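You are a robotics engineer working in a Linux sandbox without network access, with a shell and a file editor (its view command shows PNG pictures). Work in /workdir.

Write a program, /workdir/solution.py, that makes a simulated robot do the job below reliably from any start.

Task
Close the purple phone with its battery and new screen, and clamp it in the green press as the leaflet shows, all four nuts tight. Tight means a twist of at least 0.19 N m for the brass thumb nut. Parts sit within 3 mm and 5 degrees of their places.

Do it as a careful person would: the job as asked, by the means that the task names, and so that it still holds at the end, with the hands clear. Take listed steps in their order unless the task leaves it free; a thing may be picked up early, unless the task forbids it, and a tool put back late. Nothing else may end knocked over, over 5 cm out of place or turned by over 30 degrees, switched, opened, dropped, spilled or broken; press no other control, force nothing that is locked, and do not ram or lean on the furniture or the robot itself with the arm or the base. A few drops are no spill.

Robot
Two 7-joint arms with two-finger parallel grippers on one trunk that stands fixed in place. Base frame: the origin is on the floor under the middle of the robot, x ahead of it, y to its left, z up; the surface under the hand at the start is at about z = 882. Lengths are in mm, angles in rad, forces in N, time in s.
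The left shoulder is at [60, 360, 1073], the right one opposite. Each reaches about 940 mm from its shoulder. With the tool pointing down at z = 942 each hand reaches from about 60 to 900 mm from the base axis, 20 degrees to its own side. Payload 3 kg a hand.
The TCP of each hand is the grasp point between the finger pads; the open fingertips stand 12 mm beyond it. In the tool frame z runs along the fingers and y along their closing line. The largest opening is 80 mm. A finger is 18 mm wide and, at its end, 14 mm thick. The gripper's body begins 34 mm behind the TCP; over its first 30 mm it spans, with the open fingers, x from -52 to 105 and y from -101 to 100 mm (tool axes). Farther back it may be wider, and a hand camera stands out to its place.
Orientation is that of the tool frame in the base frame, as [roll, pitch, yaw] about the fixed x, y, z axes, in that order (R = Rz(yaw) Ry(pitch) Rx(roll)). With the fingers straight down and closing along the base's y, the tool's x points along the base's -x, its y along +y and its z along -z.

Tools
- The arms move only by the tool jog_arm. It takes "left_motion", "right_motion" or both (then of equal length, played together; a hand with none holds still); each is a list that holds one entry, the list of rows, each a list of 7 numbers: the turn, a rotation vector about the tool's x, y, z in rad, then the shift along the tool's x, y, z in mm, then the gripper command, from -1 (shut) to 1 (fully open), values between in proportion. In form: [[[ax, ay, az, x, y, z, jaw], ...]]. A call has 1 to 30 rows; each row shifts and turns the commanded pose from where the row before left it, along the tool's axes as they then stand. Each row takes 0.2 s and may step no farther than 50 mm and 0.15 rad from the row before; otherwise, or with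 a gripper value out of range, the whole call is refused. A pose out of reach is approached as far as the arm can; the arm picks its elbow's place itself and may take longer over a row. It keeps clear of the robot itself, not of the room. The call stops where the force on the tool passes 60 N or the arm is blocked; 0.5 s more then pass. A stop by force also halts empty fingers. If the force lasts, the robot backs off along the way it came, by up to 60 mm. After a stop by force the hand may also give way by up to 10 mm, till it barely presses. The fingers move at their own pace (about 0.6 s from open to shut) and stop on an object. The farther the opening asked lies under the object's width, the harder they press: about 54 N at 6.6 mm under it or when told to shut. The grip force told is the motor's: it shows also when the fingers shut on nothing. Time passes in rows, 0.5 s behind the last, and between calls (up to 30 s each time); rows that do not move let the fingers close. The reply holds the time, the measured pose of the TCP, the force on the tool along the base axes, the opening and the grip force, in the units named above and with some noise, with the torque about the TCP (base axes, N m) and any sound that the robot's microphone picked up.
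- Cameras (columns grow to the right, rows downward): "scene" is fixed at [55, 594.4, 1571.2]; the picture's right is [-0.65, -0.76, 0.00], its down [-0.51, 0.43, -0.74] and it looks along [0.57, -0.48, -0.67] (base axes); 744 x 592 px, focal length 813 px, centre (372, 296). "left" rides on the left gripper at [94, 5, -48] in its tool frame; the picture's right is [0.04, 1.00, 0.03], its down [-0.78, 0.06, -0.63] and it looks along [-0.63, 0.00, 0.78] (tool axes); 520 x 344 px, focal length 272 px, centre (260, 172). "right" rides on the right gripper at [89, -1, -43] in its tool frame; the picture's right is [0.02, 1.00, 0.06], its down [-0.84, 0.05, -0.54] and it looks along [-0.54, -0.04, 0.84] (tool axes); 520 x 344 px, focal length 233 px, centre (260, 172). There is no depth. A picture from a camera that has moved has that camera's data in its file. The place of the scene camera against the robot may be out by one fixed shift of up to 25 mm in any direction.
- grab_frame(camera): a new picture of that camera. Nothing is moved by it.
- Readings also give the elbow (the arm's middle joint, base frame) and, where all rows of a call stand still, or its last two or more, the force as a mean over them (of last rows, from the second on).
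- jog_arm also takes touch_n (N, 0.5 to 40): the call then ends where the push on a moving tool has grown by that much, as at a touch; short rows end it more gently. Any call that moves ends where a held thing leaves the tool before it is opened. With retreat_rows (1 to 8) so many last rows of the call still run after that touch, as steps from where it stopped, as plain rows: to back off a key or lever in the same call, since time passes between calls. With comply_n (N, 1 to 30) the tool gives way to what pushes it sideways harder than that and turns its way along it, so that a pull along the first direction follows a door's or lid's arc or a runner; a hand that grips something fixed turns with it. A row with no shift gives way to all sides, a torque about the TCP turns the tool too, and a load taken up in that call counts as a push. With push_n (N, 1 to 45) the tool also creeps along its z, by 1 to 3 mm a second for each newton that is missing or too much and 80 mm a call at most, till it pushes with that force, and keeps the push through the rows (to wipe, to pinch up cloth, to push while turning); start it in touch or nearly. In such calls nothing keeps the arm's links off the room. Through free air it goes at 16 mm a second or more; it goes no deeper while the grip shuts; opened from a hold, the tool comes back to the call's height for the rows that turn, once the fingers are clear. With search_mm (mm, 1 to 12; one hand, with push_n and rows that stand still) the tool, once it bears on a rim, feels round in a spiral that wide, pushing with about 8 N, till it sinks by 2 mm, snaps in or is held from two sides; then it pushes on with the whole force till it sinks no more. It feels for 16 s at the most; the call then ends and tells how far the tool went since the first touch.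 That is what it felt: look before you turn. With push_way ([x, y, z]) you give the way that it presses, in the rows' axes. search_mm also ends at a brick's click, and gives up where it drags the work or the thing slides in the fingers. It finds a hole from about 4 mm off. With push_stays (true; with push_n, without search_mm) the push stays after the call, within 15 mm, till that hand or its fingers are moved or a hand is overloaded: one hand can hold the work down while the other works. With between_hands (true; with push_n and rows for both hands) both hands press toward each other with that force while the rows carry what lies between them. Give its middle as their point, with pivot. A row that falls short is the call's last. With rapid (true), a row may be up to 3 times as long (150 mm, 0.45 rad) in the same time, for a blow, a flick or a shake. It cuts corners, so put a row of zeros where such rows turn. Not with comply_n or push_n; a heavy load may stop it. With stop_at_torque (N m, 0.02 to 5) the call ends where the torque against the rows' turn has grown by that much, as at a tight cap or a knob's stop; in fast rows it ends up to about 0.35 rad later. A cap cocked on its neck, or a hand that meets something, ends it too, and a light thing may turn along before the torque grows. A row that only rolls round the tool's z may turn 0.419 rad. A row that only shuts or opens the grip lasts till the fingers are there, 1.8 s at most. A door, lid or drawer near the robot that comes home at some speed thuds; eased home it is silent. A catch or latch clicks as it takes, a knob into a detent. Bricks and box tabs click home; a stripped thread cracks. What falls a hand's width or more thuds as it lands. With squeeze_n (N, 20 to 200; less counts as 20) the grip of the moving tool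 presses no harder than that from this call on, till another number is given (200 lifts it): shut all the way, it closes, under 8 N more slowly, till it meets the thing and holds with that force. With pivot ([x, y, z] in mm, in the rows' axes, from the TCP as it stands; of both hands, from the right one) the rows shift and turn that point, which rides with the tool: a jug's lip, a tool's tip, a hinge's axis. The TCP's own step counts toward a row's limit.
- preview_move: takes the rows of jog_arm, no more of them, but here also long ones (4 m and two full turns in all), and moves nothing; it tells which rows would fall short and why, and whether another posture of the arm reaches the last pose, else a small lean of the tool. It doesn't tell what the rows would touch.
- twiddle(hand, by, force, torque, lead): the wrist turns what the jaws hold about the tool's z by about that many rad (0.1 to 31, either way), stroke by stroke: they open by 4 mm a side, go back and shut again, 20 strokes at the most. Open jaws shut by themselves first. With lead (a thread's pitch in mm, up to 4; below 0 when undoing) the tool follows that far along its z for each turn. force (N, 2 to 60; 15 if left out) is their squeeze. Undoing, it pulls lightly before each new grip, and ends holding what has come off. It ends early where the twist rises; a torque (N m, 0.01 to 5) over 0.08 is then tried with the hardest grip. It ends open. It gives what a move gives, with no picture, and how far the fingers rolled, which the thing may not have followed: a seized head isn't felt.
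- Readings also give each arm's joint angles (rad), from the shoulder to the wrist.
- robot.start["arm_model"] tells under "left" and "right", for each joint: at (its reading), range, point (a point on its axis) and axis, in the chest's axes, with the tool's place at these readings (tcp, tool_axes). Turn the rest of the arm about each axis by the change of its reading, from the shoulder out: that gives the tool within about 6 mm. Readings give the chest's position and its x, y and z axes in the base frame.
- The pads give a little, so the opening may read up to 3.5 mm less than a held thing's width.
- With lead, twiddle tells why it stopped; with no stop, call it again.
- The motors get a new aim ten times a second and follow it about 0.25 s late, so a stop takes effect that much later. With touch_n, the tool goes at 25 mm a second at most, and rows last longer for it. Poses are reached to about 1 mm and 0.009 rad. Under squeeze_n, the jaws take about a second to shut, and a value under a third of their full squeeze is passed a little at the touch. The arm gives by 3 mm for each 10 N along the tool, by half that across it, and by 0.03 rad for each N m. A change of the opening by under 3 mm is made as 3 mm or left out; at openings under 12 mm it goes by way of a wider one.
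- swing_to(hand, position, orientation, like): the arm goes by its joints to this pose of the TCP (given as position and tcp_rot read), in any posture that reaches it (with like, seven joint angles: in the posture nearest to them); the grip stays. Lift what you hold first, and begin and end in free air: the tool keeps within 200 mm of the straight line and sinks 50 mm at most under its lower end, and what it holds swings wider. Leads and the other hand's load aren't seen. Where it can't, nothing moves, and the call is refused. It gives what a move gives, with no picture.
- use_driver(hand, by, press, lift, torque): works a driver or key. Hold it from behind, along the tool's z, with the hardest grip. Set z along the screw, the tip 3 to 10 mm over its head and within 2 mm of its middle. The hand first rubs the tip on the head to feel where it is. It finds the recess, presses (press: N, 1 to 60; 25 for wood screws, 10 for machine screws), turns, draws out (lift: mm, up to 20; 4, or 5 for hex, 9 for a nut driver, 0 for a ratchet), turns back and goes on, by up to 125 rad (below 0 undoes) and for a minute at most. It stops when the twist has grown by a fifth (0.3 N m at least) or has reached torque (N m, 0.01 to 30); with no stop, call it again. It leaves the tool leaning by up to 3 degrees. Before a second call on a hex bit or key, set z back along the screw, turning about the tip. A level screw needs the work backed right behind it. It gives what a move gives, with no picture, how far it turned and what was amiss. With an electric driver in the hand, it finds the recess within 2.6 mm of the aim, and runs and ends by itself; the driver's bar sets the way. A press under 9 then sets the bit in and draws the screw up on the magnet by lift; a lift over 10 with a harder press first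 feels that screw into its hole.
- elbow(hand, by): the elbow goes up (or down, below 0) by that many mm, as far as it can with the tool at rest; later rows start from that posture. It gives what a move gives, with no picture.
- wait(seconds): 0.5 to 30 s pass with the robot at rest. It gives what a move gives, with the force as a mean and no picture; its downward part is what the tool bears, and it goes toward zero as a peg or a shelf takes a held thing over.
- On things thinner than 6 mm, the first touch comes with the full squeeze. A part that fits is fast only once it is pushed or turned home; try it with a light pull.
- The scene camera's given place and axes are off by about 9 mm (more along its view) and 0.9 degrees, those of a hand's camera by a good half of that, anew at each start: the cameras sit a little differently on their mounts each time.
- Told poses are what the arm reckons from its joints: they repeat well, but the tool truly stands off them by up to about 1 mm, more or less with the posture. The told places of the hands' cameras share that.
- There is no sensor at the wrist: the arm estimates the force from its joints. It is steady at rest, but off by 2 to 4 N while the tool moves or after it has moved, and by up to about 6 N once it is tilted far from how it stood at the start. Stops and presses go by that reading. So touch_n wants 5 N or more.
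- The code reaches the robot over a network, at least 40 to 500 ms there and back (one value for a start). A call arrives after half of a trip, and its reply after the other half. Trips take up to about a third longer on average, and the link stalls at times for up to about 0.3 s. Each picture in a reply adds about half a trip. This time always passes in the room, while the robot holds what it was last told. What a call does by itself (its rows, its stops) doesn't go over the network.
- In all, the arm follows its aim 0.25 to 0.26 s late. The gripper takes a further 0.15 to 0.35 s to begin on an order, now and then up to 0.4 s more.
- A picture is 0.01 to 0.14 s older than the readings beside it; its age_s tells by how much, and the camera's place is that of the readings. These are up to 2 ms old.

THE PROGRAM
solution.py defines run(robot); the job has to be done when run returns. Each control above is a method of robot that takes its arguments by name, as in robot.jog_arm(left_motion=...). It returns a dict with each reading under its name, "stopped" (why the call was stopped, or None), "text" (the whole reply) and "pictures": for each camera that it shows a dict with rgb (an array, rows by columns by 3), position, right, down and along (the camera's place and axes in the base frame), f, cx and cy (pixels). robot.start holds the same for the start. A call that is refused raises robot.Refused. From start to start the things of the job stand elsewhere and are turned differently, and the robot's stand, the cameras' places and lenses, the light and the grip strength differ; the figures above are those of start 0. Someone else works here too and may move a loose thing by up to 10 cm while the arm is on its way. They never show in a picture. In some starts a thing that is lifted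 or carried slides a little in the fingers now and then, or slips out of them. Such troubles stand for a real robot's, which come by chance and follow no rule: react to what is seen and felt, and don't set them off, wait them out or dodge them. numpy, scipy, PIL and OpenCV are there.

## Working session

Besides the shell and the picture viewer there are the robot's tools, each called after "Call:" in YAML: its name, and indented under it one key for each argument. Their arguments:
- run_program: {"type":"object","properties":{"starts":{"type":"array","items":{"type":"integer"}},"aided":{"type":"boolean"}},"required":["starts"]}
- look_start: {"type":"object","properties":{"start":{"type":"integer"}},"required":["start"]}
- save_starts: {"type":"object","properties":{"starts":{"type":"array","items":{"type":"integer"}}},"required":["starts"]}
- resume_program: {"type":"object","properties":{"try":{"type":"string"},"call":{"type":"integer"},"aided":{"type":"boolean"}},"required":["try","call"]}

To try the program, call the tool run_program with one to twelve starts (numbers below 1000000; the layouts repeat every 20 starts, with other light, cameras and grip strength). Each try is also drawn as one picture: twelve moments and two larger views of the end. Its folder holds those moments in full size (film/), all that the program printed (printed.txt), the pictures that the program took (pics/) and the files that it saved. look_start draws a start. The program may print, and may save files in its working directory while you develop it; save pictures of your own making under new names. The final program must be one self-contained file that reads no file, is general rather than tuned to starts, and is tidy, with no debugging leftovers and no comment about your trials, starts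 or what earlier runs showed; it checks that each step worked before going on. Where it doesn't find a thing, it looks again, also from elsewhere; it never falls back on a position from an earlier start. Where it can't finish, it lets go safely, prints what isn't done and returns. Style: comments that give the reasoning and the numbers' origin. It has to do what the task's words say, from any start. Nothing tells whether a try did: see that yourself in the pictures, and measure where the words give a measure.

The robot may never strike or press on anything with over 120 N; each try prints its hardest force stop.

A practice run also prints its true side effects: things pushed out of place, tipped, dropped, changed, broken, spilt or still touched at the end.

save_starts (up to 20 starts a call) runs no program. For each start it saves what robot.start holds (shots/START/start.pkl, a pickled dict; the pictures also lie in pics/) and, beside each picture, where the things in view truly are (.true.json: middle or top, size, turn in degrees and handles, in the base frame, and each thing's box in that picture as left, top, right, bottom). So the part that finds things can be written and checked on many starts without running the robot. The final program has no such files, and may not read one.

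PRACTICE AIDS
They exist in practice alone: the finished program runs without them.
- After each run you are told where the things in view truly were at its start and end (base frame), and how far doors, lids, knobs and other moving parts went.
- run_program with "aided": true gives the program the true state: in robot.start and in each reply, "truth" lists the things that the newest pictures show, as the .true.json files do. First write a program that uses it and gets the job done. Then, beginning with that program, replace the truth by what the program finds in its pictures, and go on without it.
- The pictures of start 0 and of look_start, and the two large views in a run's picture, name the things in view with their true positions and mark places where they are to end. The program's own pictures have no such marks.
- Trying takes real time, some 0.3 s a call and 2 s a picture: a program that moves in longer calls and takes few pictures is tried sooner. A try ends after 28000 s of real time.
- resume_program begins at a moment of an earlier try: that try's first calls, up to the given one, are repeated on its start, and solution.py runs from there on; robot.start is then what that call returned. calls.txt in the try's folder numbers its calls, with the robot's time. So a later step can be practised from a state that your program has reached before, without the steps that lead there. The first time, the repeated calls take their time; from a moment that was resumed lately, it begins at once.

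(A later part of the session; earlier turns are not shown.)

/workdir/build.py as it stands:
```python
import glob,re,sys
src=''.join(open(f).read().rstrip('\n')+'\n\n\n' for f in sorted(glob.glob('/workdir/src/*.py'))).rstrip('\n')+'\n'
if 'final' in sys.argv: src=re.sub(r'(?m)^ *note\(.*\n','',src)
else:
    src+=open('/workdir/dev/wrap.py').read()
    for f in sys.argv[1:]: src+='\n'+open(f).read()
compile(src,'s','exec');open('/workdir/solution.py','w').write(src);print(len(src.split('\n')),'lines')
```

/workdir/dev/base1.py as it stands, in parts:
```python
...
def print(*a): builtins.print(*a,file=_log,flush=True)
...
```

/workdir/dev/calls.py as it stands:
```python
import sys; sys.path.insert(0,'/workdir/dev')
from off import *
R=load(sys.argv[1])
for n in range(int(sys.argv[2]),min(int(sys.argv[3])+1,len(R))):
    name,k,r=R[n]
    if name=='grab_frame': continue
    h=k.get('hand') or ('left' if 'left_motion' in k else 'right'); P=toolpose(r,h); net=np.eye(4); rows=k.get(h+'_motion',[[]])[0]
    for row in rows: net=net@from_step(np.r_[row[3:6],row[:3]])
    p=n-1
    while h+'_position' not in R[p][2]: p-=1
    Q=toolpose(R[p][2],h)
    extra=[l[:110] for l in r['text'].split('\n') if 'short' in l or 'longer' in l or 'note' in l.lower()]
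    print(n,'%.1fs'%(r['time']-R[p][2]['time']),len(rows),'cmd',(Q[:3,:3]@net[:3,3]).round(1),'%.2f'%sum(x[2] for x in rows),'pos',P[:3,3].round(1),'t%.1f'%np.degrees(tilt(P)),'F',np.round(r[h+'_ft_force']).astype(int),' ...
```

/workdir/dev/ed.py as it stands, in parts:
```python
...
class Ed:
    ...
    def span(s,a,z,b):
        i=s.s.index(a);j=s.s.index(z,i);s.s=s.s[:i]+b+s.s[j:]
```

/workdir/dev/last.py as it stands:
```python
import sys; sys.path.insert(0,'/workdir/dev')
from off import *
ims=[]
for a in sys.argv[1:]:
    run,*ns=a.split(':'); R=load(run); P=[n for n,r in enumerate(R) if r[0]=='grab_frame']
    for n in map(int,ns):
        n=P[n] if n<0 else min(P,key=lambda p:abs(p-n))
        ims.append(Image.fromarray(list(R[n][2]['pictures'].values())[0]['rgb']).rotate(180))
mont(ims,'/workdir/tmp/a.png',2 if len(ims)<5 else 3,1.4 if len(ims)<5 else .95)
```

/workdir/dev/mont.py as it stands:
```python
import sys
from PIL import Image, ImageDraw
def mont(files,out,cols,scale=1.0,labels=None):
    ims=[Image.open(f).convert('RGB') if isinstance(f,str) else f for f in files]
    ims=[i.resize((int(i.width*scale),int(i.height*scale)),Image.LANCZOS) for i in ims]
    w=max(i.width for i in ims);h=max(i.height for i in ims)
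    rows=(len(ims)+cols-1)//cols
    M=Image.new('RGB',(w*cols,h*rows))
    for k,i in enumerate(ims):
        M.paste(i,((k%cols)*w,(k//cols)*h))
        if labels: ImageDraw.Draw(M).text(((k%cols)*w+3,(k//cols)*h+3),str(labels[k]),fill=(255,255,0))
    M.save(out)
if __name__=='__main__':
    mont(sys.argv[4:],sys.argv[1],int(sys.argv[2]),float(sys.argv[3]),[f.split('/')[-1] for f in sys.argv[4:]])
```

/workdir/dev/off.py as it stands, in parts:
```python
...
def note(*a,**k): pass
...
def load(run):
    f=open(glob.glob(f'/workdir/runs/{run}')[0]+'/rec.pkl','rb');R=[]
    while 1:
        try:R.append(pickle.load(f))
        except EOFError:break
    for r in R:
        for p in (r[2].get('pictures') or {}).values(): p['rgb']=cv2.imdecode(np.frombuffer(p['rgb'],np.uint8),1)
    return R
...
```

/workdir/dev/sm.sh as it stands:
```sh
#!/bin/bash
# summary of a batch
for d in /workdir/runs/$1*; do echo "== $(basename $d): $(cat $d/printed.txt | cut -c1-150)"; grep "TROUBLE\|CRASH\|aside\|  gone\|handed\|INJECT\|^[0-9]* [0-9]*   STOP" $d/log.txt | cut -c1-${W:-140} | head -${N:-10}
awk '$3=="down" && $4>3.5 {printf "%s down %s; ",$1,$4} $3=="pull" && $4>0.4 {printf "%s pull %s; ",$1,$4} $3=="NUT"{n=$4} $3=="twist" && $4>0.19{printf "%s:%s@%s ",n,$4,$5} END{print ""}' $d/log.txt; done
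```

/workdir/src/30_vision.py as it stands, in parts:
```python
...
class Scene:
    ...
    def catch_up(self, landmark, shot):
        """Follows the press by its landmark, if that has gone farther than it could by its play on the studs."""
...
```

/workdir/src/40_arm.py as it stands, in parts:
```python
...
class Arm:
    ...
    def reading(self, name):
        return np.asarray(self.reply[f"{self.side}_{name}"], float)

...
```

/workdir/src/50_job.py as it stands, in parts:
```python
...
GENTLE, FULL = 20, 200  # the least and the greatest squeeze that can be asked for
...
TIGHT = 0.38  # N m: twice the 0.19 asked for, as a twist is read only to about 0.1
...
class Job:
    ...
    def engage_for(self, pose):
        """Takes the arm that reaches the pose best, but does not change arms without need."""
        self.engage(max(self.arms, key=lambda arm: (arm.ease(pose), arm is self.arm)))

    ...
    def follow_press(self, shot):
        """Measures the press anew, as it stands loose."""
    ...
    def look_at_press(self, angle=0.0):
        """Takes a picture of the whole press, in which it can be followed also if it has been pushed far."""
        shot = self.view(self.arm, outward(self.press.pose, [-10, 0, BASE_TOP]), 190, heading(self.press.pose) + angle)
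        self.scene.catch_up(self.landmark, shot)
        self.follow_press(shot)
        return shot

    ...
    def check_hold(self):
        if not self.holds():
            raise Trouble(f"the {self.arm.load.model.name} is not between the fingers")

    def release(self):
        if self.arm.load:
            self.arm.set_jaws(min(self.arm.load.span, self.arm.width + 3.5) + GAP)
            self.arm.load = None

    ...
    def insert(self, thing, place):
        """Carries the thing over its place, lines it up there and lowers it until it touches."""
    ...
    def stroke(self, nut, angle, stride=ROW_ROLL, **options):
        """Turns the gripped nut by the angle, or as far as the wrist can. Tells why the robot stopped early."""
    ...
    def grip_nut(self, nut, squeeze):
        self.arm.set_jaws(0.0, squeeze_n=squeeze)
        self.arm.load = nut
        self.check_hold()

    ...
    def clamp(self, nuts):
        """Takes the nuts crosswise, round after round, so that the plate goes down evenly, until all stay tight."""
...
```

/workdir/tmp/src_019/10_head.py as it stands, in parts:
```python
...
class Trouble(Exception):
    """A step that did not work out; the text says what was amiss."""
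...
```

View /workdir/tmp/a.png

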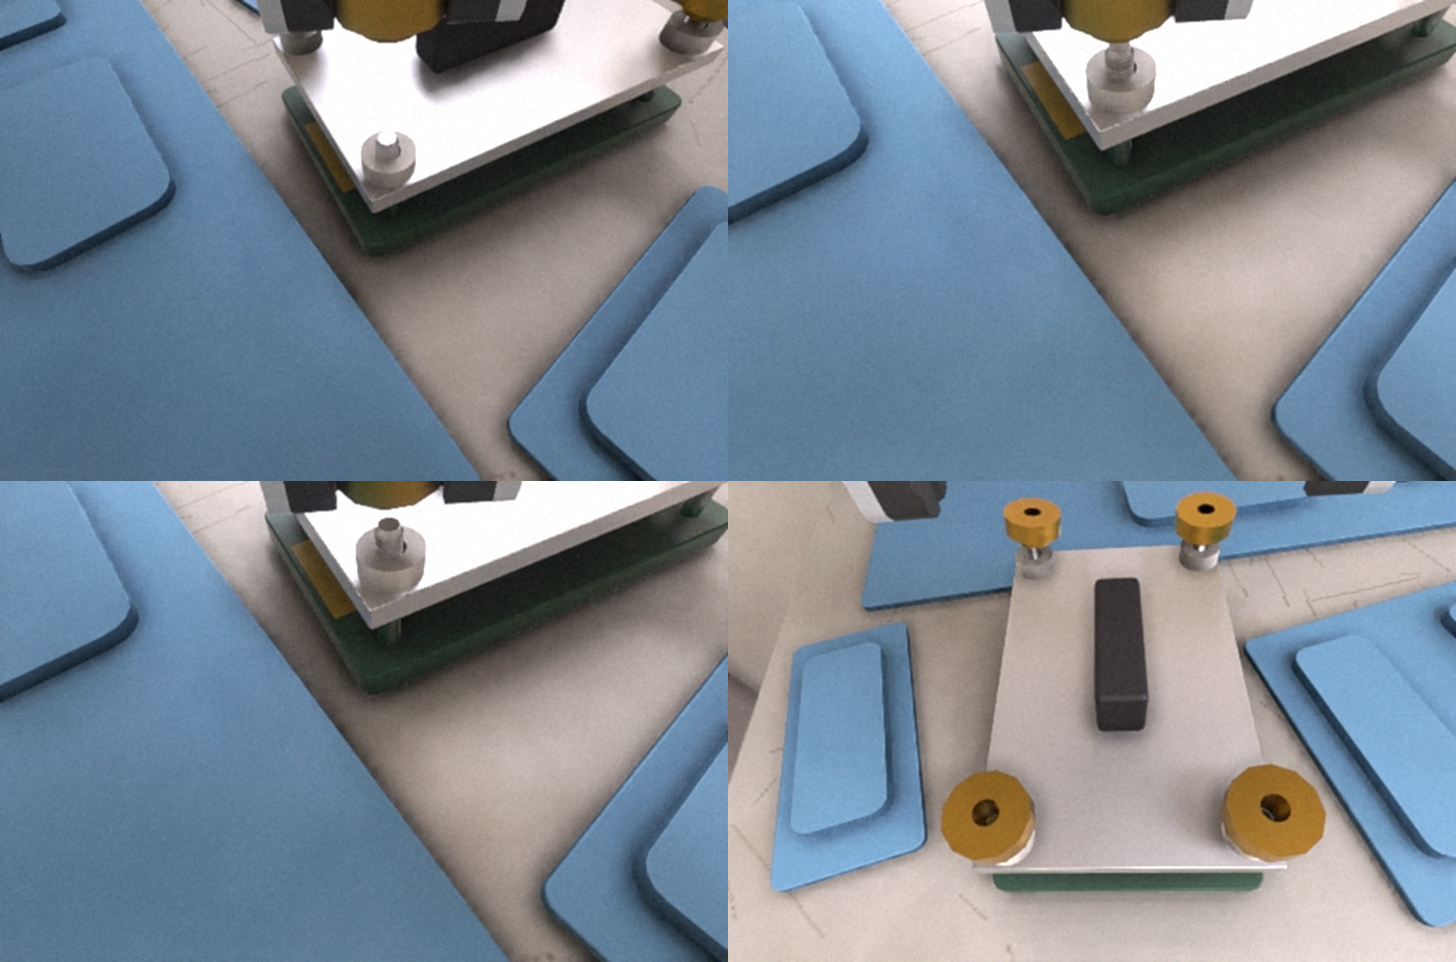

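```bash
cd /workdir && cp -r src tmp/src_023 && python - <<'E'
import sys; sys.path.insert(0,'dev')
from ed import Ed
with Ed(50) as r:
    r("return rise < 0.7","return rise < 0.4")
    r("""        self.scene.catch_up(self.landmark, shot)
        self.follow_press(shot)
        return shot""","""        self.scene.catch_up(self.landmark, shot)
        return shot""")
    r("""        scene, shot = self.scene, self.look_at_press()
        if thing.loose:""","""        scene, shot = self.scene, self.look_at_press()
        self.follow_press(shot)
        if thing.loose:""")
    r("""        self.engage_for(nut.pose)
        scene, arm = self.scene, self.arm
        arm.opening""","""        self.engage_for(nut.pose)
        self.look_at_press()
        scene, arm = self.scene, self.arm
        arm.opening""")
    r("if share < 0.5:\n            raise Trouble(\"a nut is not","if share < 0.3:  # chance alone gives up to 0.2\n            raise Trouble(\"a nut is not")
    r.span("        for _ in range(3):\n            self.grip_nut(nut, FULL)","    def clamp(",'''        for _ in range(3):
            idle = arm.torque
            self.grip_nut(nut, FULL)
            # Slowly, as the arm stops late and the press slides on the bench from about 0.5 N m on. And only as far
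            # as one call goes, since each counts the torque's growth anew, on top of what the grip itself has put on.
            if self.stroke(nut, 1.15, 0.04, stop_at_torque=np.clip(0.36 + idle - arm.torque, 0.15, 0.4)):
                self.stroke(nut, 0.08, 0.03)  # the stop has eased the arm; load it again to read the twist at rest
            self.check_hold()
            held = arm.torque
            self.release()
            note("  twist", held - arm.torque, nut.turned / 2 / np.pi, truth=nut, level=held - arm.torque < 0.19)
            if held - arm.torque > TIGHT:
                return True
        return False

''')
    r("pending, high, failures, failed = list(nuts), list(nuts), 0, False","pending, high, failures = list(nuts), list(nuts), 0")
    r("""                if failed:
                    self.look_at_press()
""","")
    r("                failed = False\n","")
    r("failures, failed = failures + 1, True","failures += 1")
with Ed(40) as r:
    r('''    def bearing(self, pose):''','''    @property
    def torque(self):
        """About the vertical."""
        return float(self.reading("ft_torque")[2])

    def bearing(self, pose):''')
E
cat dev/ed.py; sed -n '/def tighten/,/# ---- the whole/p' src/50_job.py
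```

```text
import glob
class Ed:
    def __init__(s,n): s.f=glob.glob(f'/workdir/src/{n}*')[0];s.s=open(s.f).read()
    def __enter__(s): return s
    def __exit__(s,t,*a):
        if t is None: open(s.f,'w').write(s.s)
    def __call__(s,a,b):
        assert s.s.count(a)==1,(s.s.count(a),a)
        s.s=s.s.replace(a,b)
    def span(s,a,z,b):
        i=s.s.index(a);j=s.s.index(z,i);s.s=s.s[:i]+b+s.s[j:]
    def tighten(self, nut):
        """Turns the nut on by half a turn at most. Tells whether it took the twist of a tight one."""
        arm = self.arm
        for _ in range(3):
            idle = arm.torque
            self.grip_nut(nut, FULL)
            # Slowly, as the arm stops late and the press slides on the bench from about 0.5 N m on. And only as far
            # as one call goes, since each counts the torque's growth anew, on top of what the grip itself has put on.
            if self.stroke(nut, 1.15, 0.04, stop_at_torque=np.clip(0.36 + idle - arm.torque, 0.15, 0.4)):
                self.stroke(nut, 0.08, 0.03)  # the stop has eased the arm; load it again to read the twist at rest
            self.check_hold()
            held = arm.torque
            self.release()
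            note("  twist", held - arm.torque, nut.turned / 2 / np.pi, truth=nut, level=held - arm.torque < 0.19)
            if held - arm.torque > TIGHT:
                return True
        return False

    def clamp(self, nuts):
        """Takes the nuts crosswise, round after round, so that the plate goes down evenly, until all stay tight."""
        pending, high, failures = list(nuts), list(nuts), 0
        for _ in range(60):
            nut = pending.pop(0)
            note("NUT", nuts.index(nut))
            before, tight = nut.turned, False
            try:
                self.let_go()
                self.reach_nut(nut)
                if nut in high:
                    self.run_down(nut)
                    high.remove(nut)
                else:
                    tight = self.tighten(nut)
            except Trouble as trouble:
                note("TROUBLE", trouble)
                self.release()
                failures += 1
                if failures > 5:
                    raise Trouble(f"the nuts could not be tightened: {trouble}") from trouble
            if nut.turned - before > 0.6:  # more than the give of arm and pads: all four are to be tried again
                pending += [other for other in nuts if other not in pending + [nut]] + [nut]
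            elif not tight:
                pending.append(nut)
            if not pending:
                return
        raise Trouble(f"{len(pending)} of the nuts do not get tight")

    # ---- the whole
```

```bash
cd /workdir && python build.py && python -c "import ast;ast.parse(open('solution.py').read())"
```

```text
1604 lines
```

Call:
run_program:
  starts: [135,125,155,142,147,157]
  aided: true

```text
start 135: the program ran to its end; ended at 1191 s after 585 calls; force stops 0; side effects: pr spacer on the floor; picture: runs/024_start135/film.png
truly, at the start (base frame, mm): green screen press middle [430.0, -12.0, 901.0], turned -19.0 degrees; red press pad middle [374.0, -211.0, 888.0], turned -2.0 degrees; open purple phone middle [470.0, 119.0, 889.0], turned -2.0 degrees; pouch battery middle [559.0, -273.0, 887.0], turned -11.0 degrees; replacement screen middle [377.0, -123.0, 886.0], turned -2.0 degrees; red press pad middle [544.0, -354.0, 888.0], turned -11.0 degrees; pressure plate middle [585.0, -140.0, 901.0], turned -101.0 degrees; nylon spacer middle [656.0, 72.0, 882.0], turned 165.0 degrees; nylon spacer middle [676.0, 10.0, 882.0], turned -130.0 degrees; nylon spacer middle [549.0, 11.0, 882.0], turned -105.0 degrees; nylon spacer middle [579.0, -31.0, 882.0], turned 172.0 degrees; brass thumb nut middle [617.0, 28.0, 885.0], turned 79.0 degrees; brass thumb nut middle [621.0, -14.0, 885.0], turned -108.0 degrees; brass thumb nut middle [585.0, 92.0, 885.0], turned 54.0 degrees; brass thumb nut middle [566.0, 37.0, 885.0], turned -38.0 degrees; phone mat middle [470.0, 119.0, 879.0], turned -92.0 degrees
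truly, at the end (base frame, mm): green screen press middle [436.0, -23.0, 901.0], turned -38.0 degrees; red press pad middle [436.0, -22.0, 889.0], turned -38.0 degrees; open purple phone middle [436.0, -23.0, 896.0], turned -38.0 degrees; replacement screen middle [435.0, -22.0, 900.0], turned -38.0 degrees; pressure plate middle [435.0, -22.0, 923.0], turned 142.0 degrees; nylon spacer middle [513.0, -31.0, 918.0], turned -149.0 degrees; nylon spacer middle [407.0, 49.0, 918.0], turned -172.0 degrees; nylon spacer middle [463.0, -95.0, 918.0], turned -77.0 degrees; brass thumb nut middle [513.0, -32.0, 928.0], turned -36.0 degrees; brass thumb nut middle [464.0, -95.0, 928.0], turned 124.0 degrees; brass thumb nut middle [358.0, -13.0, 928.0], turned -82.0 degrees; brass thumb nut middle [407.0, 50.0, 928.0], turned 140.0 degrees; bath lid middle [450.0, -579.0, 988.0], turned to -0.0 degrees (shut 0.0, open 105.0); corroded circuit board middle [306.0, -374.0, 875.0], turned 124.0 degrees; corroded circuit board middle [285.0, -307.0, 875.0], turned 109.0 degrees; ultrasonic cleaning bath middle [424.0, -574.0, 929.0], turned -101.0 degrees
truly, parts that move: bath lid turns from 0 (shut) to 105 (open) degrees: -0 at the start, -0 to -0 on the way, -0 at the end
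The phone is closed and clamped, all four nuts are tight.

start 125: the program ran to its end; ended at 1001 s after 512 calls; force stops 0; side effects: none; picture: runs/024_start125/film.png
truly, at the start (base frame, mm): green screen press middle [348.0, 184.0, 918.0], turned -4.0 degrees; red press pad middle [357.0, -33.0, 904.0], turned 6.0 degrees; open purple phone middle [345.0, 315.0, 905.0], turned 15.0 degrees; pouch battery middle [599.0, -28.0, 902.0], turned -139.0 degrees; replacement screen middle [347.0, 61.0, 902.0], turned 6.0 degrees; red press pad middle [618.0, -112.0, 903.0], turned 13.0 degrees; pressure plate middle [573.0, 103.0, 917.0], turned 96.0 degrees; nylon spacer middle [577.0, 336.0, 897.0], turned -115.0 degrees; nylon spacer middle [566.0, 291.0, 897.0], turned -87.0 degrees; nylon spacer middle [485.0, 286.0, 897.0], turned -70.0 degrees; nylon spacer middle [526.0, 341.0, 897.0], turned -30.0 degrees; brass thumb nut middle [542.0, 225.0, 900.0], turned -89.0 degrees; brass thumb nut middle [529.0, -10.0, 900.0], turned -174.0 degrees; brass thumb nut middle [469.0, 330.0, 900.0], turned -63.0 degrees; brass thumb nut middle [484.0, 217.0, 900.0], turned 100.0 degrees; screen press leaflet middle [727.0, 218.0, 1011.0], turned -77.0 degrees
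truly, at the end (base frame, mm): green screen press middle [346.0, 181.0, 918.0], turned -7.0 degrees; red press pad middle [347.0, 181.0, 905.0], turned -7.0 degrees; pressure plate middle [347.0, 182.0, 941.0], turned -8.0 degrees; nylon spacer middle [422.0, 215.0, 936.0], turned -133.0 degrees; nylon spacer middle [411.0, 131.0, 936.0], turned -104.0 degrees; nylon spacer middle [283.0, 232.0, 936.0], turned -63.0 degrees; nylon spacer middle [272.0, 149.0, 935.0], turned -31.0 degrees; brass thumb nut middle [422.0, 214.0, 947.0], turned 50.0 degrees; brass thumb nut middle [411.0, 131.0, 946.0], turned 38.0 degrees; brass thumb nut middle [271.0, 149.0, 946.0], turned -74.0 degrees; brass thumb nut middle [282.0, 232.0, 946.0], turned -79.0 degrees; bath run key middle [535.0, -403.0, 940.0], slid to -0.0 (shut 0.0, open 2.0); bath lid middle [615.0, -321.0, 1003.0], turned to -0.0 degrees (shut 0.0, open 105.0); corroded circuit board middle [379.0, -250.0, 890.0], turned 138.0 degrees; ultrasonic cleaning bath middle [589.0, -327.0, 944.0], turned -77.0 degrees; phone mat middle [345.0, 315.0, 895.0], turned -75.0 degrees
truly, parts that move: bath lid turns from 0 (shut) to 105 (open) degrees: -0 at the start, -0 to -0 on the way, -0 at the end; bath run key slides from 0 (shut) to 2 (open) mm: -0 at the start, -0 to -0 on the way, -0 at the end
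The phone is closed and clamped, all four nuts are tight.

start 155: the program ran to its end; ended at 1081 s after 529 calls; force stops 0; side effects: none; picture: runs/024_start155/film.png
truly, at the start (base frame, mm): green screen press middle [430.0, -12.0, 901.0], turned -19.0 degrees; red press pad middle [374.0, -211.0, 888.0], turned -2.0 degrees; open purple phone middle [470.0, 119.0, 889.0], turned -2.0 degrees; pouch battery middle [559.0, -273.0, 887.0], turned -11.0 degrees; replacement screen middle [377.0, -122.0, 886.0], turned -2.0 degrees; red press pad middle [544.0, -354.0, 888.0], turned -11.0 degrees; pressure plate middle [585.0, -140.0, 901.0], turned -101.0 degrees; nylon spacer middle [656.0, 72.0, 882.0], turned 165.0 degrees; nylon spacer middle [676.0, 10.0, 882.0], turned -130.0 degrees; nylon spacer middle [549.0, 11.0, 882.0], turned -105.0 degrees; nylon spacer middle [579.0, -30.0, 882.0], turned 172.0 degrees; brass thumb nut middle [617.0, 28.0, 885.0], turned 79.0 degrees; brass thumb nut middle [621.0, -14.0, 885.0], turned -107.0 degrees; brass thumb nut middle [585.0, 92.0, 885.0], turned 54.0 degrees; brass thumb nut middle [566.0, 38.0, 885.0], turned -38.0 degrees; phone mat middle [470.0, 119.0, 879.0], turned -92.0 degrees
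truly, at the end (base frame, mm): green screen press middle [429.0, -13.0, 901.0], turned -28.0 degrees; red press pad middle [430.0, -12.0, 889.0], turned -28.0 degrees; open purple phone middle [429.0, -12.0, 896.0], turned -28.0 degrees; pouch battery middle [438.0, -17.0, 896.0], turned -28.0 degrees; replacement screen middle [429.0, -13.0, 900.0], turned -28.0 degrees; red press pad middle [429.0, -13.0, 904.0], turned -28.0 degrees; pressure plate middle [429.0, -13.0, 923.0], turned 152.0 degrees; nylon spacer middle [506.0, -9.0, 918.0], turned -143.0 degrees; nylon spacer middle [388.0, 54.0, 918.0], turned -5.0 degrees; nylon spacer middle [468.0, -79.0, 918.0], turned -67.0 degrees; brass thumb nut middle [507.0, -9.0, 928.0], turned -69.0 degrees; brass thumb nut middle [469.0, -79.0, 928.0], turned 123.0 degrees; brass thumb nut middle [351.0, -16.0, 928.0], turned -114.0 degrees; brass thumb nut middle [389.0, 54.0, 928.0], turned 154.0 degrees; bath lid middle [450.0, -579.0, 988.0], turned to -0.0 degrees (shut 0.0, open 105.0); corroded circuit board middle [306.0, -374.0, 875.0], turned 125.0 degrees
truly, parts that move: bath lid turns from 0 (shut) to 105 (open) degrees: -0 at the start, -0 to -0 on the way, -0 at the end
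The phone is closed and clamped, all four nuts are tight.

start 142: the program ran to its end; ended at 1412 s after 635 calls; force stops 0; side effects: none; picture: runs/024_start142/film.png
truly, at the start (base frame, mm): green screen press middle [579.0, 152.0, 899.0], turned -6.0 degrees; red press pad middle [580.0, -43.0, 884.0], turned -5.0 degrees; open purple phone middle [529.0, 281.0, 886.0], turned 3.0 degrees; pouch battery middle [772.0, -89.0, 884.0], turned -171.0 degrees; replacement screen middle [587.0, 44.0, 883.0], turned -5.0 degrees; red press pad middle [771.0, -175.0, 885.0], turned 1.0 degrees; pressure plate middle [763.0, 24.0, 899.0], turned 104.0 degrees; nylon spacer middle [801.0, 273.0, 879.0], turned 77.0 degrees; nylon spacer middle [798.0, 226.0, 879.0], turned 3.0 degrees; nylon spacer middle [816.0, 150.0, 879.0], turned -66.0 degrees; nylon spacer middle [729.0, 240.0, 879.0], turned 102.0 degrees; brass thumb nut middle [760.0, 214.0, 882.0], turned 41.0 degrees; brass thumb nut middle [754.0, 169.0, 882.0], turned -27.0 degrees; brass thumb nut middle [726.0, 284.0, 882.0], turned -155.0 degrees; brass thumb nut middle [714.0, 145.0, 882.0], turned -35.0 degrees; phone mat middle [529.0, 281.0, 876.0], turned -87.0 degrees
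truly, at the end (base frame, mm): pressure plate middle [574.0, 156.0, 922.0], turned 173.0 degrees; nylon spacer middle [638.0, 106.0, 917.0], turned -5.0 degrees; nylon spacer middle [649.0, 189.0, 917.0], turned -73.0 degrees; brass thumb nut middle [639.0, 107.0, 928.0], turned 153.0 degrees; brass thumb nut middle [648.0, 190.0, 928.0], turned -84.0 degrees; corroded circuit board middle [538.0, -254.0, 871.0], turned 103.0 degrees; bath run key middle [630.0, -459.0, 922.0], slid to -0.0 (shut 0.0, open 2.0); bath lid middle [726.0, -396.0, 985.0], turned to -0.0 degrees (shut 0.0, open 105.0); corroded circuit board middle [520.0, -166.0, 871.0], turned 92.0 degrees; phone mat middle [529.0, 281.0, 876.0], turned -87.0 degrees; ultrasonic cleaning bath middle [700.0, -396.0, 925.0], turned -90.0 degrees
truly, parts that move: bath run key slides from 0 (shut) to 2 (open) mm: -0 at the start, -0 to -0 on the way, -0 at the end; bath lid turns from 0 (shut) to 105 (open) degrees: -0 at the start, -0 to -0 on the way, -0 at the end
The phone is closed and clamped, all four nuts are tight.

start 147: the program ran to its end; ended at 782 s after 491 calls; force stops 0; side effects: none; picture: runs/024_start147/film.png
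truly, at the start (base frame, mm): green screen press middle [397.0, 99.0, 914.0], turned -6.0 degrees; red press pad middle [364.0, -127.0, 900.0], turned -3.0 degrees; open purple phone middle [390.0, 221.0, 900.0], turned 4.0 degrees; pouch battery middle [577.0, -172.0, 898.0], turned -172.0 degrees; replacement screen middle [369.0, -31.0, 898.0], turned -3.0 degrees; red press pad middle [574.0, -256.0, 899.0], turned 0.0 degrees; pressure plate middle [574.0, -12.0, 913.0], turned 76.0 degrees; nylon spacer middle [632.0, 228.0, 893.0], turned -167.0 degrees; nylon spacer middle [633.0, 181.0, 893.0], turned -78.0 degrees; nylon spacer middle [638.0, 95.0, 893.0], turned -168.0 degrees; nylon spacer middle [537.0, 120.0, 893.0], turned -16.0 degrees; brass thumb nut middle [590.0, 161.0, 896.0], turned -38.0 degrees; brass thumb nut middle [580.0, 101.0, 896.0], turned -13.0 degrees; brass thumb nut middle [560.0, 220.0, 896.0], turned 128.0 degrees; brass thumb nut middle [519.0, 165.0, 896.0], turned 176.0 degrees; phone mat middle [390.0, 221.0, 890.0], turned -86.0 degrees
truly, at the end (base frame, mm): green screen press middle [396.0, 99.0, 914.0], turned -7.0 degrees; pressure plate middle [395.0, 99.0, 937.0], turned -7.0 degrees; nylon spacer middle [472.0, 132.0, 932.0], turned -173.0 degrees; nylon spacer middle [461.0, 47.0, 932.0], turned -174.0 degrees; brass thumb nut middle [320.0, 65.0, 943.0], turned -170.0 degrees; brass thumb nut middle [462.0, 48.0, 943.0], turned 61.0 degrees; brass thumb nut middle [473.0, 133.0, 943.0], turned 153.0 degrees; brass thumb nut middle [330.0, 150.0, 943.0], turned 19.0 degrees; bath lid middle [523.0, -467.0, 999.0], turned to -0.0 degrees (shut 0.0, open 105.0); bath run key middle [426.0, -526.0, 936.0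], slid to -0.0 (shut 0.0, open 2.0); ultrasonic cleaning bath middle [497.0, -466.0, 939.0], turned -91.0 degrees; corroded circuit board middle [345.0, -278.0, 885.0], turned 115.0 degrees; corroded circuit board middle [327.0, -217.0, 885.0], turned 90.0 degrees; phone mat middle [390.0, 221.0, 890.0], turned -86.0 degrees; screen mat middle [366.0, -78.0, 890.0], turned -93.0 degrees
truly, parts that move: bath lid turns from 0 (shut) to 105 (open) degrees: -0 at the start, -0 to -0 on the way, -0 at the end; bath run key slides from 0 (shut) to 2 (open) mm: -0 at the start, -0 to -0 on the way, -0 at the end
The phone is closed and clamped, all four nuts are tight.

start 157: the program ran to its end; ended at 717 s after 437 calls; force stops 0; side effects: none; picture: runs/024_start157/film.png
truly, at the start (base frame, mm): green screen press middle [401.0, 19.0, 909.0], turned -13.0 degrees; red press pad middle [363.0, -204.0, 893.0], turned -16.0 degrees; open purple phone middle [437.0, 140.0, 895.0], turned -20.0 degrees; pouch battery middle [521.0, -247.0, 893.0], turned -29.0 degrees; replacement screen middle [389.0, -113.0, 892.0], turned -16.0 degrees; red press pad middle [504.0, -324.0, 894.0], turned -15.0 degrees; pressure plate middle [557.0, -116.0, 908.0], turned -161.0 degrees; nylon spacer middle [524.0, 0.0, 888.0], turned -21.0 degrees; nylon spacer middle [672.0, 94.0, 888.0], turned -160.0 degrees; nylon spacer middle [644.0, -21.0, 888.0], turned 55.0 degrees; nylon spacer middle [625.0, 92.0, 888.0], turned -66.0 degrees; brass thumb nut middle [618.0, 50.0, 891.0], turned -27.0 degrees; brass thumb nut middle [580.0, 4.0, 891.0], turned -179.0 degrees; brass thumb nut middle [563.0, 109.0, 891.0], turned 108.0 degrees;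 brass thumb nut middle [555.0, 50.0, 891.0], turned -161.0 degrees; screen mat middle [376.0, -158.0, 885.0], turned -106.0 degrees
truly, at the end (base frame, mm): green screen press middle [400.0, 19.0, 909.0], turned -13.0 degrees; pressure plate middle [400.0, 18.0, 932.0], turned 166.0 degrees; nylon spacer middle [341.0, 77.0, 927.0], turned -4.0 degrees; nylon spacer middle [479.0, 43.0, 927.0], turned -173.0 degrees; nylon spacer middle [459.0, -40.0, 927.0], turned 52.0 degrees; nylon spacer middle [320.0, -6.0, 927.0], turned -70.0 degrees; brass thumb nut middle [479.0, 44.0, 938.0], turned -71.0 degrees; brass thumb nut middle [460.0, -39.0, 938.0], turned 125.0 degrees; brass thumb nut middle [321.0, -6.0, 938.0], turned -45.0 degrees; brass thumb nut middle [340.0, 77.0, 938.0], turned 99.0 degrees; bath lid middle [417.0, -562.0, 994.0], turned to -0.0 degrees (shut 0.0, open 105.0); ultrasonic cleaning bath middle [392.0, -556.0, 934.0], turned -103.0 degrees; corroded circuit board middle [295.0, -303.0, 881.0], turned 74.0 degrees; corroded circuit board middle [258.0, -402.0, 881.0], turned 78.0 degrees; bath run key middle [310.0, -600.0, 931.0], slid to -0.0 (shut 0.0, open 2.0); screen mat middle [376.0, -158.0, 885.0], turned -106.0 degrees
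truly, parts that move: bath lid turns from 0 (shut) to 105 (open) degrees: -0 at the start, -0 to -0 on the way, -0 at the end; bath run key slides from 0 (shut) to 2 (open) mm: -0 at the start, -0 to -0 on the way, -0 at the end
The phone is closed and clamped, all four nuts are tight.
```

```bash
cd /workdir && dev/sm.sh 024; python dev/tq.py 024 | cut -c1-250; sed 's/^\.//' runs/024_start135/log.txt | awk '/ADD spacer/{p=1} /ADD nut/{p=0} p' | grep -v "confirm\|  go \|swing\|press\|off\|STOP\|grasp" | cut -c1-150
```

```text
== 024_start125: The phone is closed and clamped, all four nuts are tight.
3:0.30@4.82 0:0.42@5.19 1:0.49@5.08 2:0.72@5.16 3:0.40@4.87 0:0.49@5.24 
== 024_start135: The phone is closed and clamped, all four nuts are tight.
141 228   aside <377.5 -212.6 901.9 h-18.6 t20.0> -0.80 TRUE 579 -31 878 h172 t0
275 454 TROUBLE the nut is not where it was
1:0.27@4.96 1:0.29@5.02 2:0.54@5.02 0:0.55@5.16 1:0.41@5.03 2:0.53@5.03 3:0.33@5.44 3:0.30@5.45 0:0.48@5.17 1:0.57@5.04 2:0.66@5.04 3:0.30@5.46 3:0.33@5.47 3:0.46@5.49 
== 024_start142: The phone is closed and clamped, all four nuts are tight.
79 143 TROUBLE the fingers met something beside the battery
1:0.23@5.79 1:0.47@5.80 2:0.20@6.10 3:0.31@5.84 3:0.22@5.93 0:0.90@6.19 1:0.21@5.83 1:0.53@5.84 2:0.30@6.12 2:0.47@6.13 3:0.22@5.94 3:0.34@5.95 3:0.58@6.02 
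== 024_start147: The phone is closed and clamped, all four nuts are tight.
0:0.67@4.55 1:0.36@4.00 1:0.36@4.01 1:0.40@4.02 2:0.69@4.55 3:0.28@4.56 3:0.23@4.58 3:0.39@4.66 0:0.54@4.56 1:0.26@4.04 1:0.32@4.05 1:0.55@4.06 2:0.51@4.56 3:0.37@4.67 3:0.31@4.69 3:0.42@4.70 
== 024_start155: The phone is closed and clamped, all four nuts are tight.
1:0.27@4.99 0:0.29@5.12 0:0.49@5.15 1:0.22@5.02 1:0.38@5.03 2:0.31@5.11 2:0.36@5.12 2:0.48@5.13 3:0.36@5.07 3:0.46@5.11 1:0.49@5.07 
== 024_start157: The phone is closed and clamped, all four nuts are tight.
186 263 TROUBLE the spacer is not where it was
0:0.54@4.56 1:0.29@4.32 1:0.34@4.34 1:0.40@4.36 2:0.72@4.56 3:0.35@4.57 3:0.45@4.59 
024_start125 [-2. -3. -3.] 0.30 0.18 0.42 0.49 0.72[-1] 0.40 0.04 0.49[-1]
024_start135 [  6. -11. -19.] 0.29 0.54[-1] 0.55[-1] 0.41 0.53[-3] 0.33[-1] 0.30 0.48[-1] 0.57[-2] 0.66[-2] 0.30 0.33 0.46
024_start142 [-5.  4. -1.] 0.13 0.23 0.47 0.20 -0.02 0.31 0.22 0.90 0.13 0.21 0.53 0.30 0.47 0.22 0.34 0.58[-1]
024_start147 [-1.  0. -1.] -0.01 0.67 0.36 0.36 0.40 0.69 0.28 0.23 0.39 0.54 0.26 0.32 0.55 0.51 0.37 0.31 0.42
024_start155 [-1. -1. -9.] 0.27 0.17 0.29 0.49[-1] 0.22 0.38 0.19 0.31 0.36 0.48[-1] 0.36 0.46 0.49[-1]
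024_start157 [-1.  0.  0.] -0.05 0.54 0.29 0.34 0.40 0.72 0.35 0.45
132 206 ADD spacer
136 212   lies [0.93, 1.0] <548.7 10.3 877.7 h-0.0 t0.0> TRUE 549 11 878 h-105 t0
137 215   short 1.15 [0.8 -0.3 -1.1 -3.1 -0.7 0.5] [-1.3 -1.0 0.8]
138 217   gripped 17.20 18.55 36.20
141 228   aside <377.5 -212.6 901.9 h-18.6 t20.0> -0.80 TRUE 579 -31 878 h172 t0
145 233 ADD spacer
149 237   lies [0.93, 0.91] <374.3 -210.7 885.8 h-18.6 t0.0> TRUE 374 -210 885 h-153 t0
150 240   short -0.29 [-0.1 0.3 0.3 1.5 5.0 0.7] [-2.1 0.3 2.1]
151 242   gripped 17.50 18.55 36.10
154 248   held 0.17 [-0.0 0.0 -0.2 -0.0 -0.0 0.0] 17.50 36.40 TRUE 379 49 965 h-153 t0
156 250   held 0.23 [0.0 0.1 0.5 -0.0 0.0 0.0] 17.50 36.30 TRUE 379 47 933 h-153 t0
157 253   down 0.25 [-0.2 0.1 -0.2 1.9 -2.3 -3.2] [0.5 1.7 5.2] 17.50
161 259 ADD spacer
166 270   lies [0.91, 0.67] <578.8 -31.0 878.0 h-0.0 t0.0> TRUE 579 -31 878 h172 t0
167 273   short 0.77 [-0.1 0.1 -0.8 1.0 1.7 -2.1] [0.8 0.4 -0.4]
168 274   gripped 17.50 18.55 35.00
172 284   held 0.27 [0.0 0.1 1.2 -0.0 0.0 0.0] 17.50 35.80 TRUE 482 -71 966 h-56 t0
174 286   held 0.27 [-0.0 0.1 -0.5 -0.0 -0.0 0.0] 17.50 35.80 TRUE 481 -71 933 h-56 t0
175 289   down -0.21 [-0.2 -0.1 0.2 -0.6 -3.0 3.3] [-2.1 -0.2 4.4] 17.50
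179 294 ADD spacer
183 300   lies [0.93, 0.95] <655.5 71.9 877.3 h-0.0 t0.0> TRUE 656 72 878 h165 t0
184 303   short -0.02 [0.2 0.2 0.0 1.7 1.0 -1.1] [-2.0 1.5 -1.2]
185 305   gripped 17.50 18.55 36.10
188 312   held 0.07 [-0.0 0.0 -0.2 -0.0 -0.0 0.0] 17.50 36.60 TRUE 353 -28 965 h166 t0
190 314   held 0.27 [-0.0 0.0 -0.2 -0.0 0.0 -0.0] 17.50 36.50 TRUE 353 -27 933 h166 t0
191 317   down -0.03 [-0.4 -0.1 0.0 -0.3 -0.3 -2.1] [-0.7 -1.8 5.2] 17.50
193 321   SOUND ['heard: thud']
195 322 ADD spacer
199 328   lies [0.91, 0.91] <676.0 9.7 877.1 h0.0 t0.0> TRUE 676 10 878 h-130 t0
200 330   short -0.27 [0.4 -0.1 0.3 -1.7 -0.6 -3.6] [0.0 1.5 0.5]
201 332   gripped 16.50 18.55 34.30
204 338   held 0.27 [-0.0 0.0 -0.4 -0.0 -0.0 0.0] 16.50 35.20 TRUE 506 5 965 h-129 t1
206 340   held 0.27 [0.0 0.1 0.4 -0.0 0.0 -0.0] 16.50 34.90 TRUE 506 5 934 h-129 t1
207 343   down -0.73 [-0.3 0.7 0.7 1.1 -1.7 1.3] [-0.1 -1.1 4.9] 16.50
```

```bash
cd /workdir && python dev/calls.py 024_start135 184 196 | cut -c1-200; python - <<'E'
import sys; sys.path.insert(0,'dev')
from off import *
R=load('024_start135')
for n in list(range(188,200))+[230,260,300,400,584]:
    print(n,R[n][0],[(t['centre'],t['tilt']) for t in R[n][2].get('truth',[]) if t['name'].endswith('spacer')])
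print(R[193][2]['text'][:900]); print(R[193][1])
E
rm -f tmp/a.png; python dev/last.py 024_start135:188:190:194:210:160:178; grep -h SOUND runs/0[12]*/log.txt | awk '{print $4,$5,$6}' | sort | uniq -c
```

```text
184 2.9s 9 cmd [ -0.5   0.5 -37.6] 0.00 pos [656.7  73.  890.7] t0.0 F [-2  2 -1] Tz 0.08 w 26.4 
185 1.7s 1 cmd [0. 0. 0.] -0.00 pos [656.8  72.6 890.6] t0.0 F [-2  2 -1] Tz 0.04 w 17.5 
186 1.4s 3 cmd [-0. -0. 10.] -0.00 pos [656.9  72.3 900.2] t0.0 F [-1  0  0] Tz 0.14 w 17.5 
187 5.7s 25 cmd [-302.1 -100.3   78.1] -0.02 pos [354.3 -27.6 977.9] t0.3 F [0 1 1] Tz 0.11 w 17.5 
189 1.7s 3 cmd [  0.7   0.1 -31.7] 0.00 pos [354.8 -26.8 946.2] t0.2 F [-1  1  0] Tz 0.12 w 17.5 
191 3.4s 11 cmd [  0.1  -0.1 -20.7] 0.00 pos [355.3 -27.5 927.5] t0.2 F [-1 -2  5] Tz 0.19 w 17.5 
192 2.1s 1 cmd [-0.  0. -0.] -0.00 pos [355.2 -27.5 927.6] t0.2 F [ 1  0 -1] Tz 0.18 w 26.4 
193 1.3s 3 cmd [-0.1 -0.1 51.7] -0.00 pos [355.  -27.1 977.1] t0.2 F [0 0 0] Tz 0.03 w 26.4 
194 1.9s 3 cmd [65.5 19.8 31.9] 0.00 pos [ 421.1   -8.4 1008.6] t0.4 F [-1  2 -1] Tz 0.01 w 79.9 
196 2.7s 7 cmd [250.4  19.3  -1.2] -0.00 pos [ 671.1   10.9 1007.6] t0.3 F [-1  1  0] Tz 0.01 w 79.9 
188 grab_frame [([353.0, -28.0, 969.0], 0), ([676.0, 10.0, 882.0], 0), ([380.0, 47.0, 918.0], 0), ([481.0, -71.0, 918.0], 0)]
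189 jog_arm [([353.0, -27.0, 937.0], 0), ([676.0, 10.0, 882.0], 0), ([380.0, 47.0, 918.0], 0), ([481.0, -71.0, 918.0], 0)]
190 grab_frame [([353.0, -27.0, 937.0], 0), ([676.0, 10.0, 882.0], 0), ([380.0, 47.0, 918.0], 0), ([481.0, -71.0, 918.0], 0)]
191 jog_arm [([354.0, -28.0, 918.0], 0), ([676.0, 10.0, 882.0], 0), ([380.0, 47.0, 918.0], 0), ([481.0, -71.0, 918.0], 0)]
192 jog_arm [([352.0, -26.0, 926.0], 0), ([676.0, 10.0, 882.0], 0), ([380.0, 47.0, 918.0], 0), ([481.0, -71.0, 918.0], 0)]
193 jog_arm [([-30.0, 470.0, 6.0], 97), ([676.0, 10.0, 882.0], 0), ([380.0, 47.0, 918.0], 0), ([481.0, -71.0, 918.0], 0)]
194 jog_arm [([-562.0, 758.0, -3.0], 0), ([676.0, 10.0, 882.0], 0), ([380.0, 47.0, 918.0], 0), ([481.0, -71.0, 918.0], 0)]
195 grab_frame [([-562.0, 758.0, -3.0], 0), ([676.0, 10.0, 882.0], 0), ([380.0, 47.0, 918.0], 0), ([481.0, -71.0, 918.0], 0)]
196 jog_arm [([-562.0, 758.0, -3.0], 0), ([676.0, 10.0, 882.0], 0), ([380.0, 47.0, 918.0], 0), ([481.0, -71.0, 918.0], 0)]
197 grab_frame [([-562.0, 758.0, -3.0], 0), ([676.0, 10.0, 882.0], 0), ([380.0, 47.0, 918.0], 0), ([481.0, -71.0, 918.0], 0)]
198 jog_arm [([-562.0, 758.0, -3.0], 0), ([676.0, 10.0, 882.0], 0), ([380.0, 47.0, 918.0], 0), ([481.0, -71.0, 918.0], 0)]
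199 grab_frame [([-562.0, 758.0, -3.0], 0), ([676.0, 10.0, 882.0], 0), ([380.0, 47.0, 918.0], 0), ([481.0, -71.0, 918.0], 0)]
230 jog_arm [([-562.0, 758.0, -3.0], 0), ([506.0, 5.0, 918.0], 0), ([380.0, 48.0, 918.0], 0), ([480.0, -71.0, 918.0], 0)]
260 jog_arm [([-562.0, 758.0, -3.0], 0), ([506.0, 5.0, 918.0], 0), ([379.0, 48.0, 918.0], 0), ([481.0, -70.0, 918.0], 0)]
300 jog_arm [([-562.0, 758.0, -3.0], 0), ([507.0, 4.0, 918.0], 0), ([381.0, 48.0, 918.0], 0), ([481.0, -72.0, 918.0], 0)]
400 jog_arm [([-562.0, 758.0, -3.0], 0), ([509.0, 5.0, 918.0], 0), ([383.0, 48.0, 918.0], 0), ([484.0, -70.0, 918.0], 0)]
584 jog_arm [([-562.0, 758.0, -3.0], 0), ([513.0, -31.0, 918.0], 0), ([407.0, 49.0, 918.0], 0), ([463.0, -95.0, 918.0], 0)]
time: 320.6
left_position: [380.3, 379.5, 1194.6]
left_tcp_rot: [3.14, 0.002, 3.138]
left_ft_force: [0.8, 1.1, -2.1]
left_ft_torque: [-0.09, 0.19, 0.06]
left_gripper_width: 79.9
left_finger_force: 0.1
left_joint angles: [-0.054, -0.761, -0.003, 2.433, -0.003, 1.466, -0.059]
left_elbow: [-98.0, 351.8, 1359.0]
right_position: [355.0, -27.1, 977.1]
right_tcp_rot: [3.138, 0.002, 2.819]
right_ft_force: [-0.4, -0.1, -0.2]
right_ft_torque: [-0.06, -0.03, 0.03]
right_gripper_width: 26.4
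right_finger_force: 0.0
right_joint angles: [-0.061, -0.276, 0.911, 2.524, 0.302, 0.808, 0.944]
right_elbow: [26.1, -293.0, 1390.9]
right joints allow a turn about the tool's z of: [1.571, -4.712]
chest position: [-0.2, -0.2, 1073.0]
chest axes: [[1.0, 0.0, 0.0], [0.0, 1.0, 0.0], [0.0, 0.0, 1.0]]
heard: thud
{'right_motion': [[[7.489441495401598e-20, 4.3052415901614196e-20, -1.9797878263338003e-17, -0.01451091605287047, 0.029347835805197064, -25.82577641476496, -0.33627875412165054], [7.489441495401598e-20, 9.726252452588942e-20, -1.9797878263338003e-17, -0.014510916052984157, 0.029347835805211275, -25.825776414764846, -0.33627875412165054], [7.489441495401598e-20, -1.115764916325783e-20, -1.9797939866445803e-17, -5.684341886080802e-14, 1.4210854715202004e-14, 1.1368683772161603e-13, -0.33627875412165054]]]}
      5 ['heard: thud'] 
      1 ['heard: thud, thud,
```

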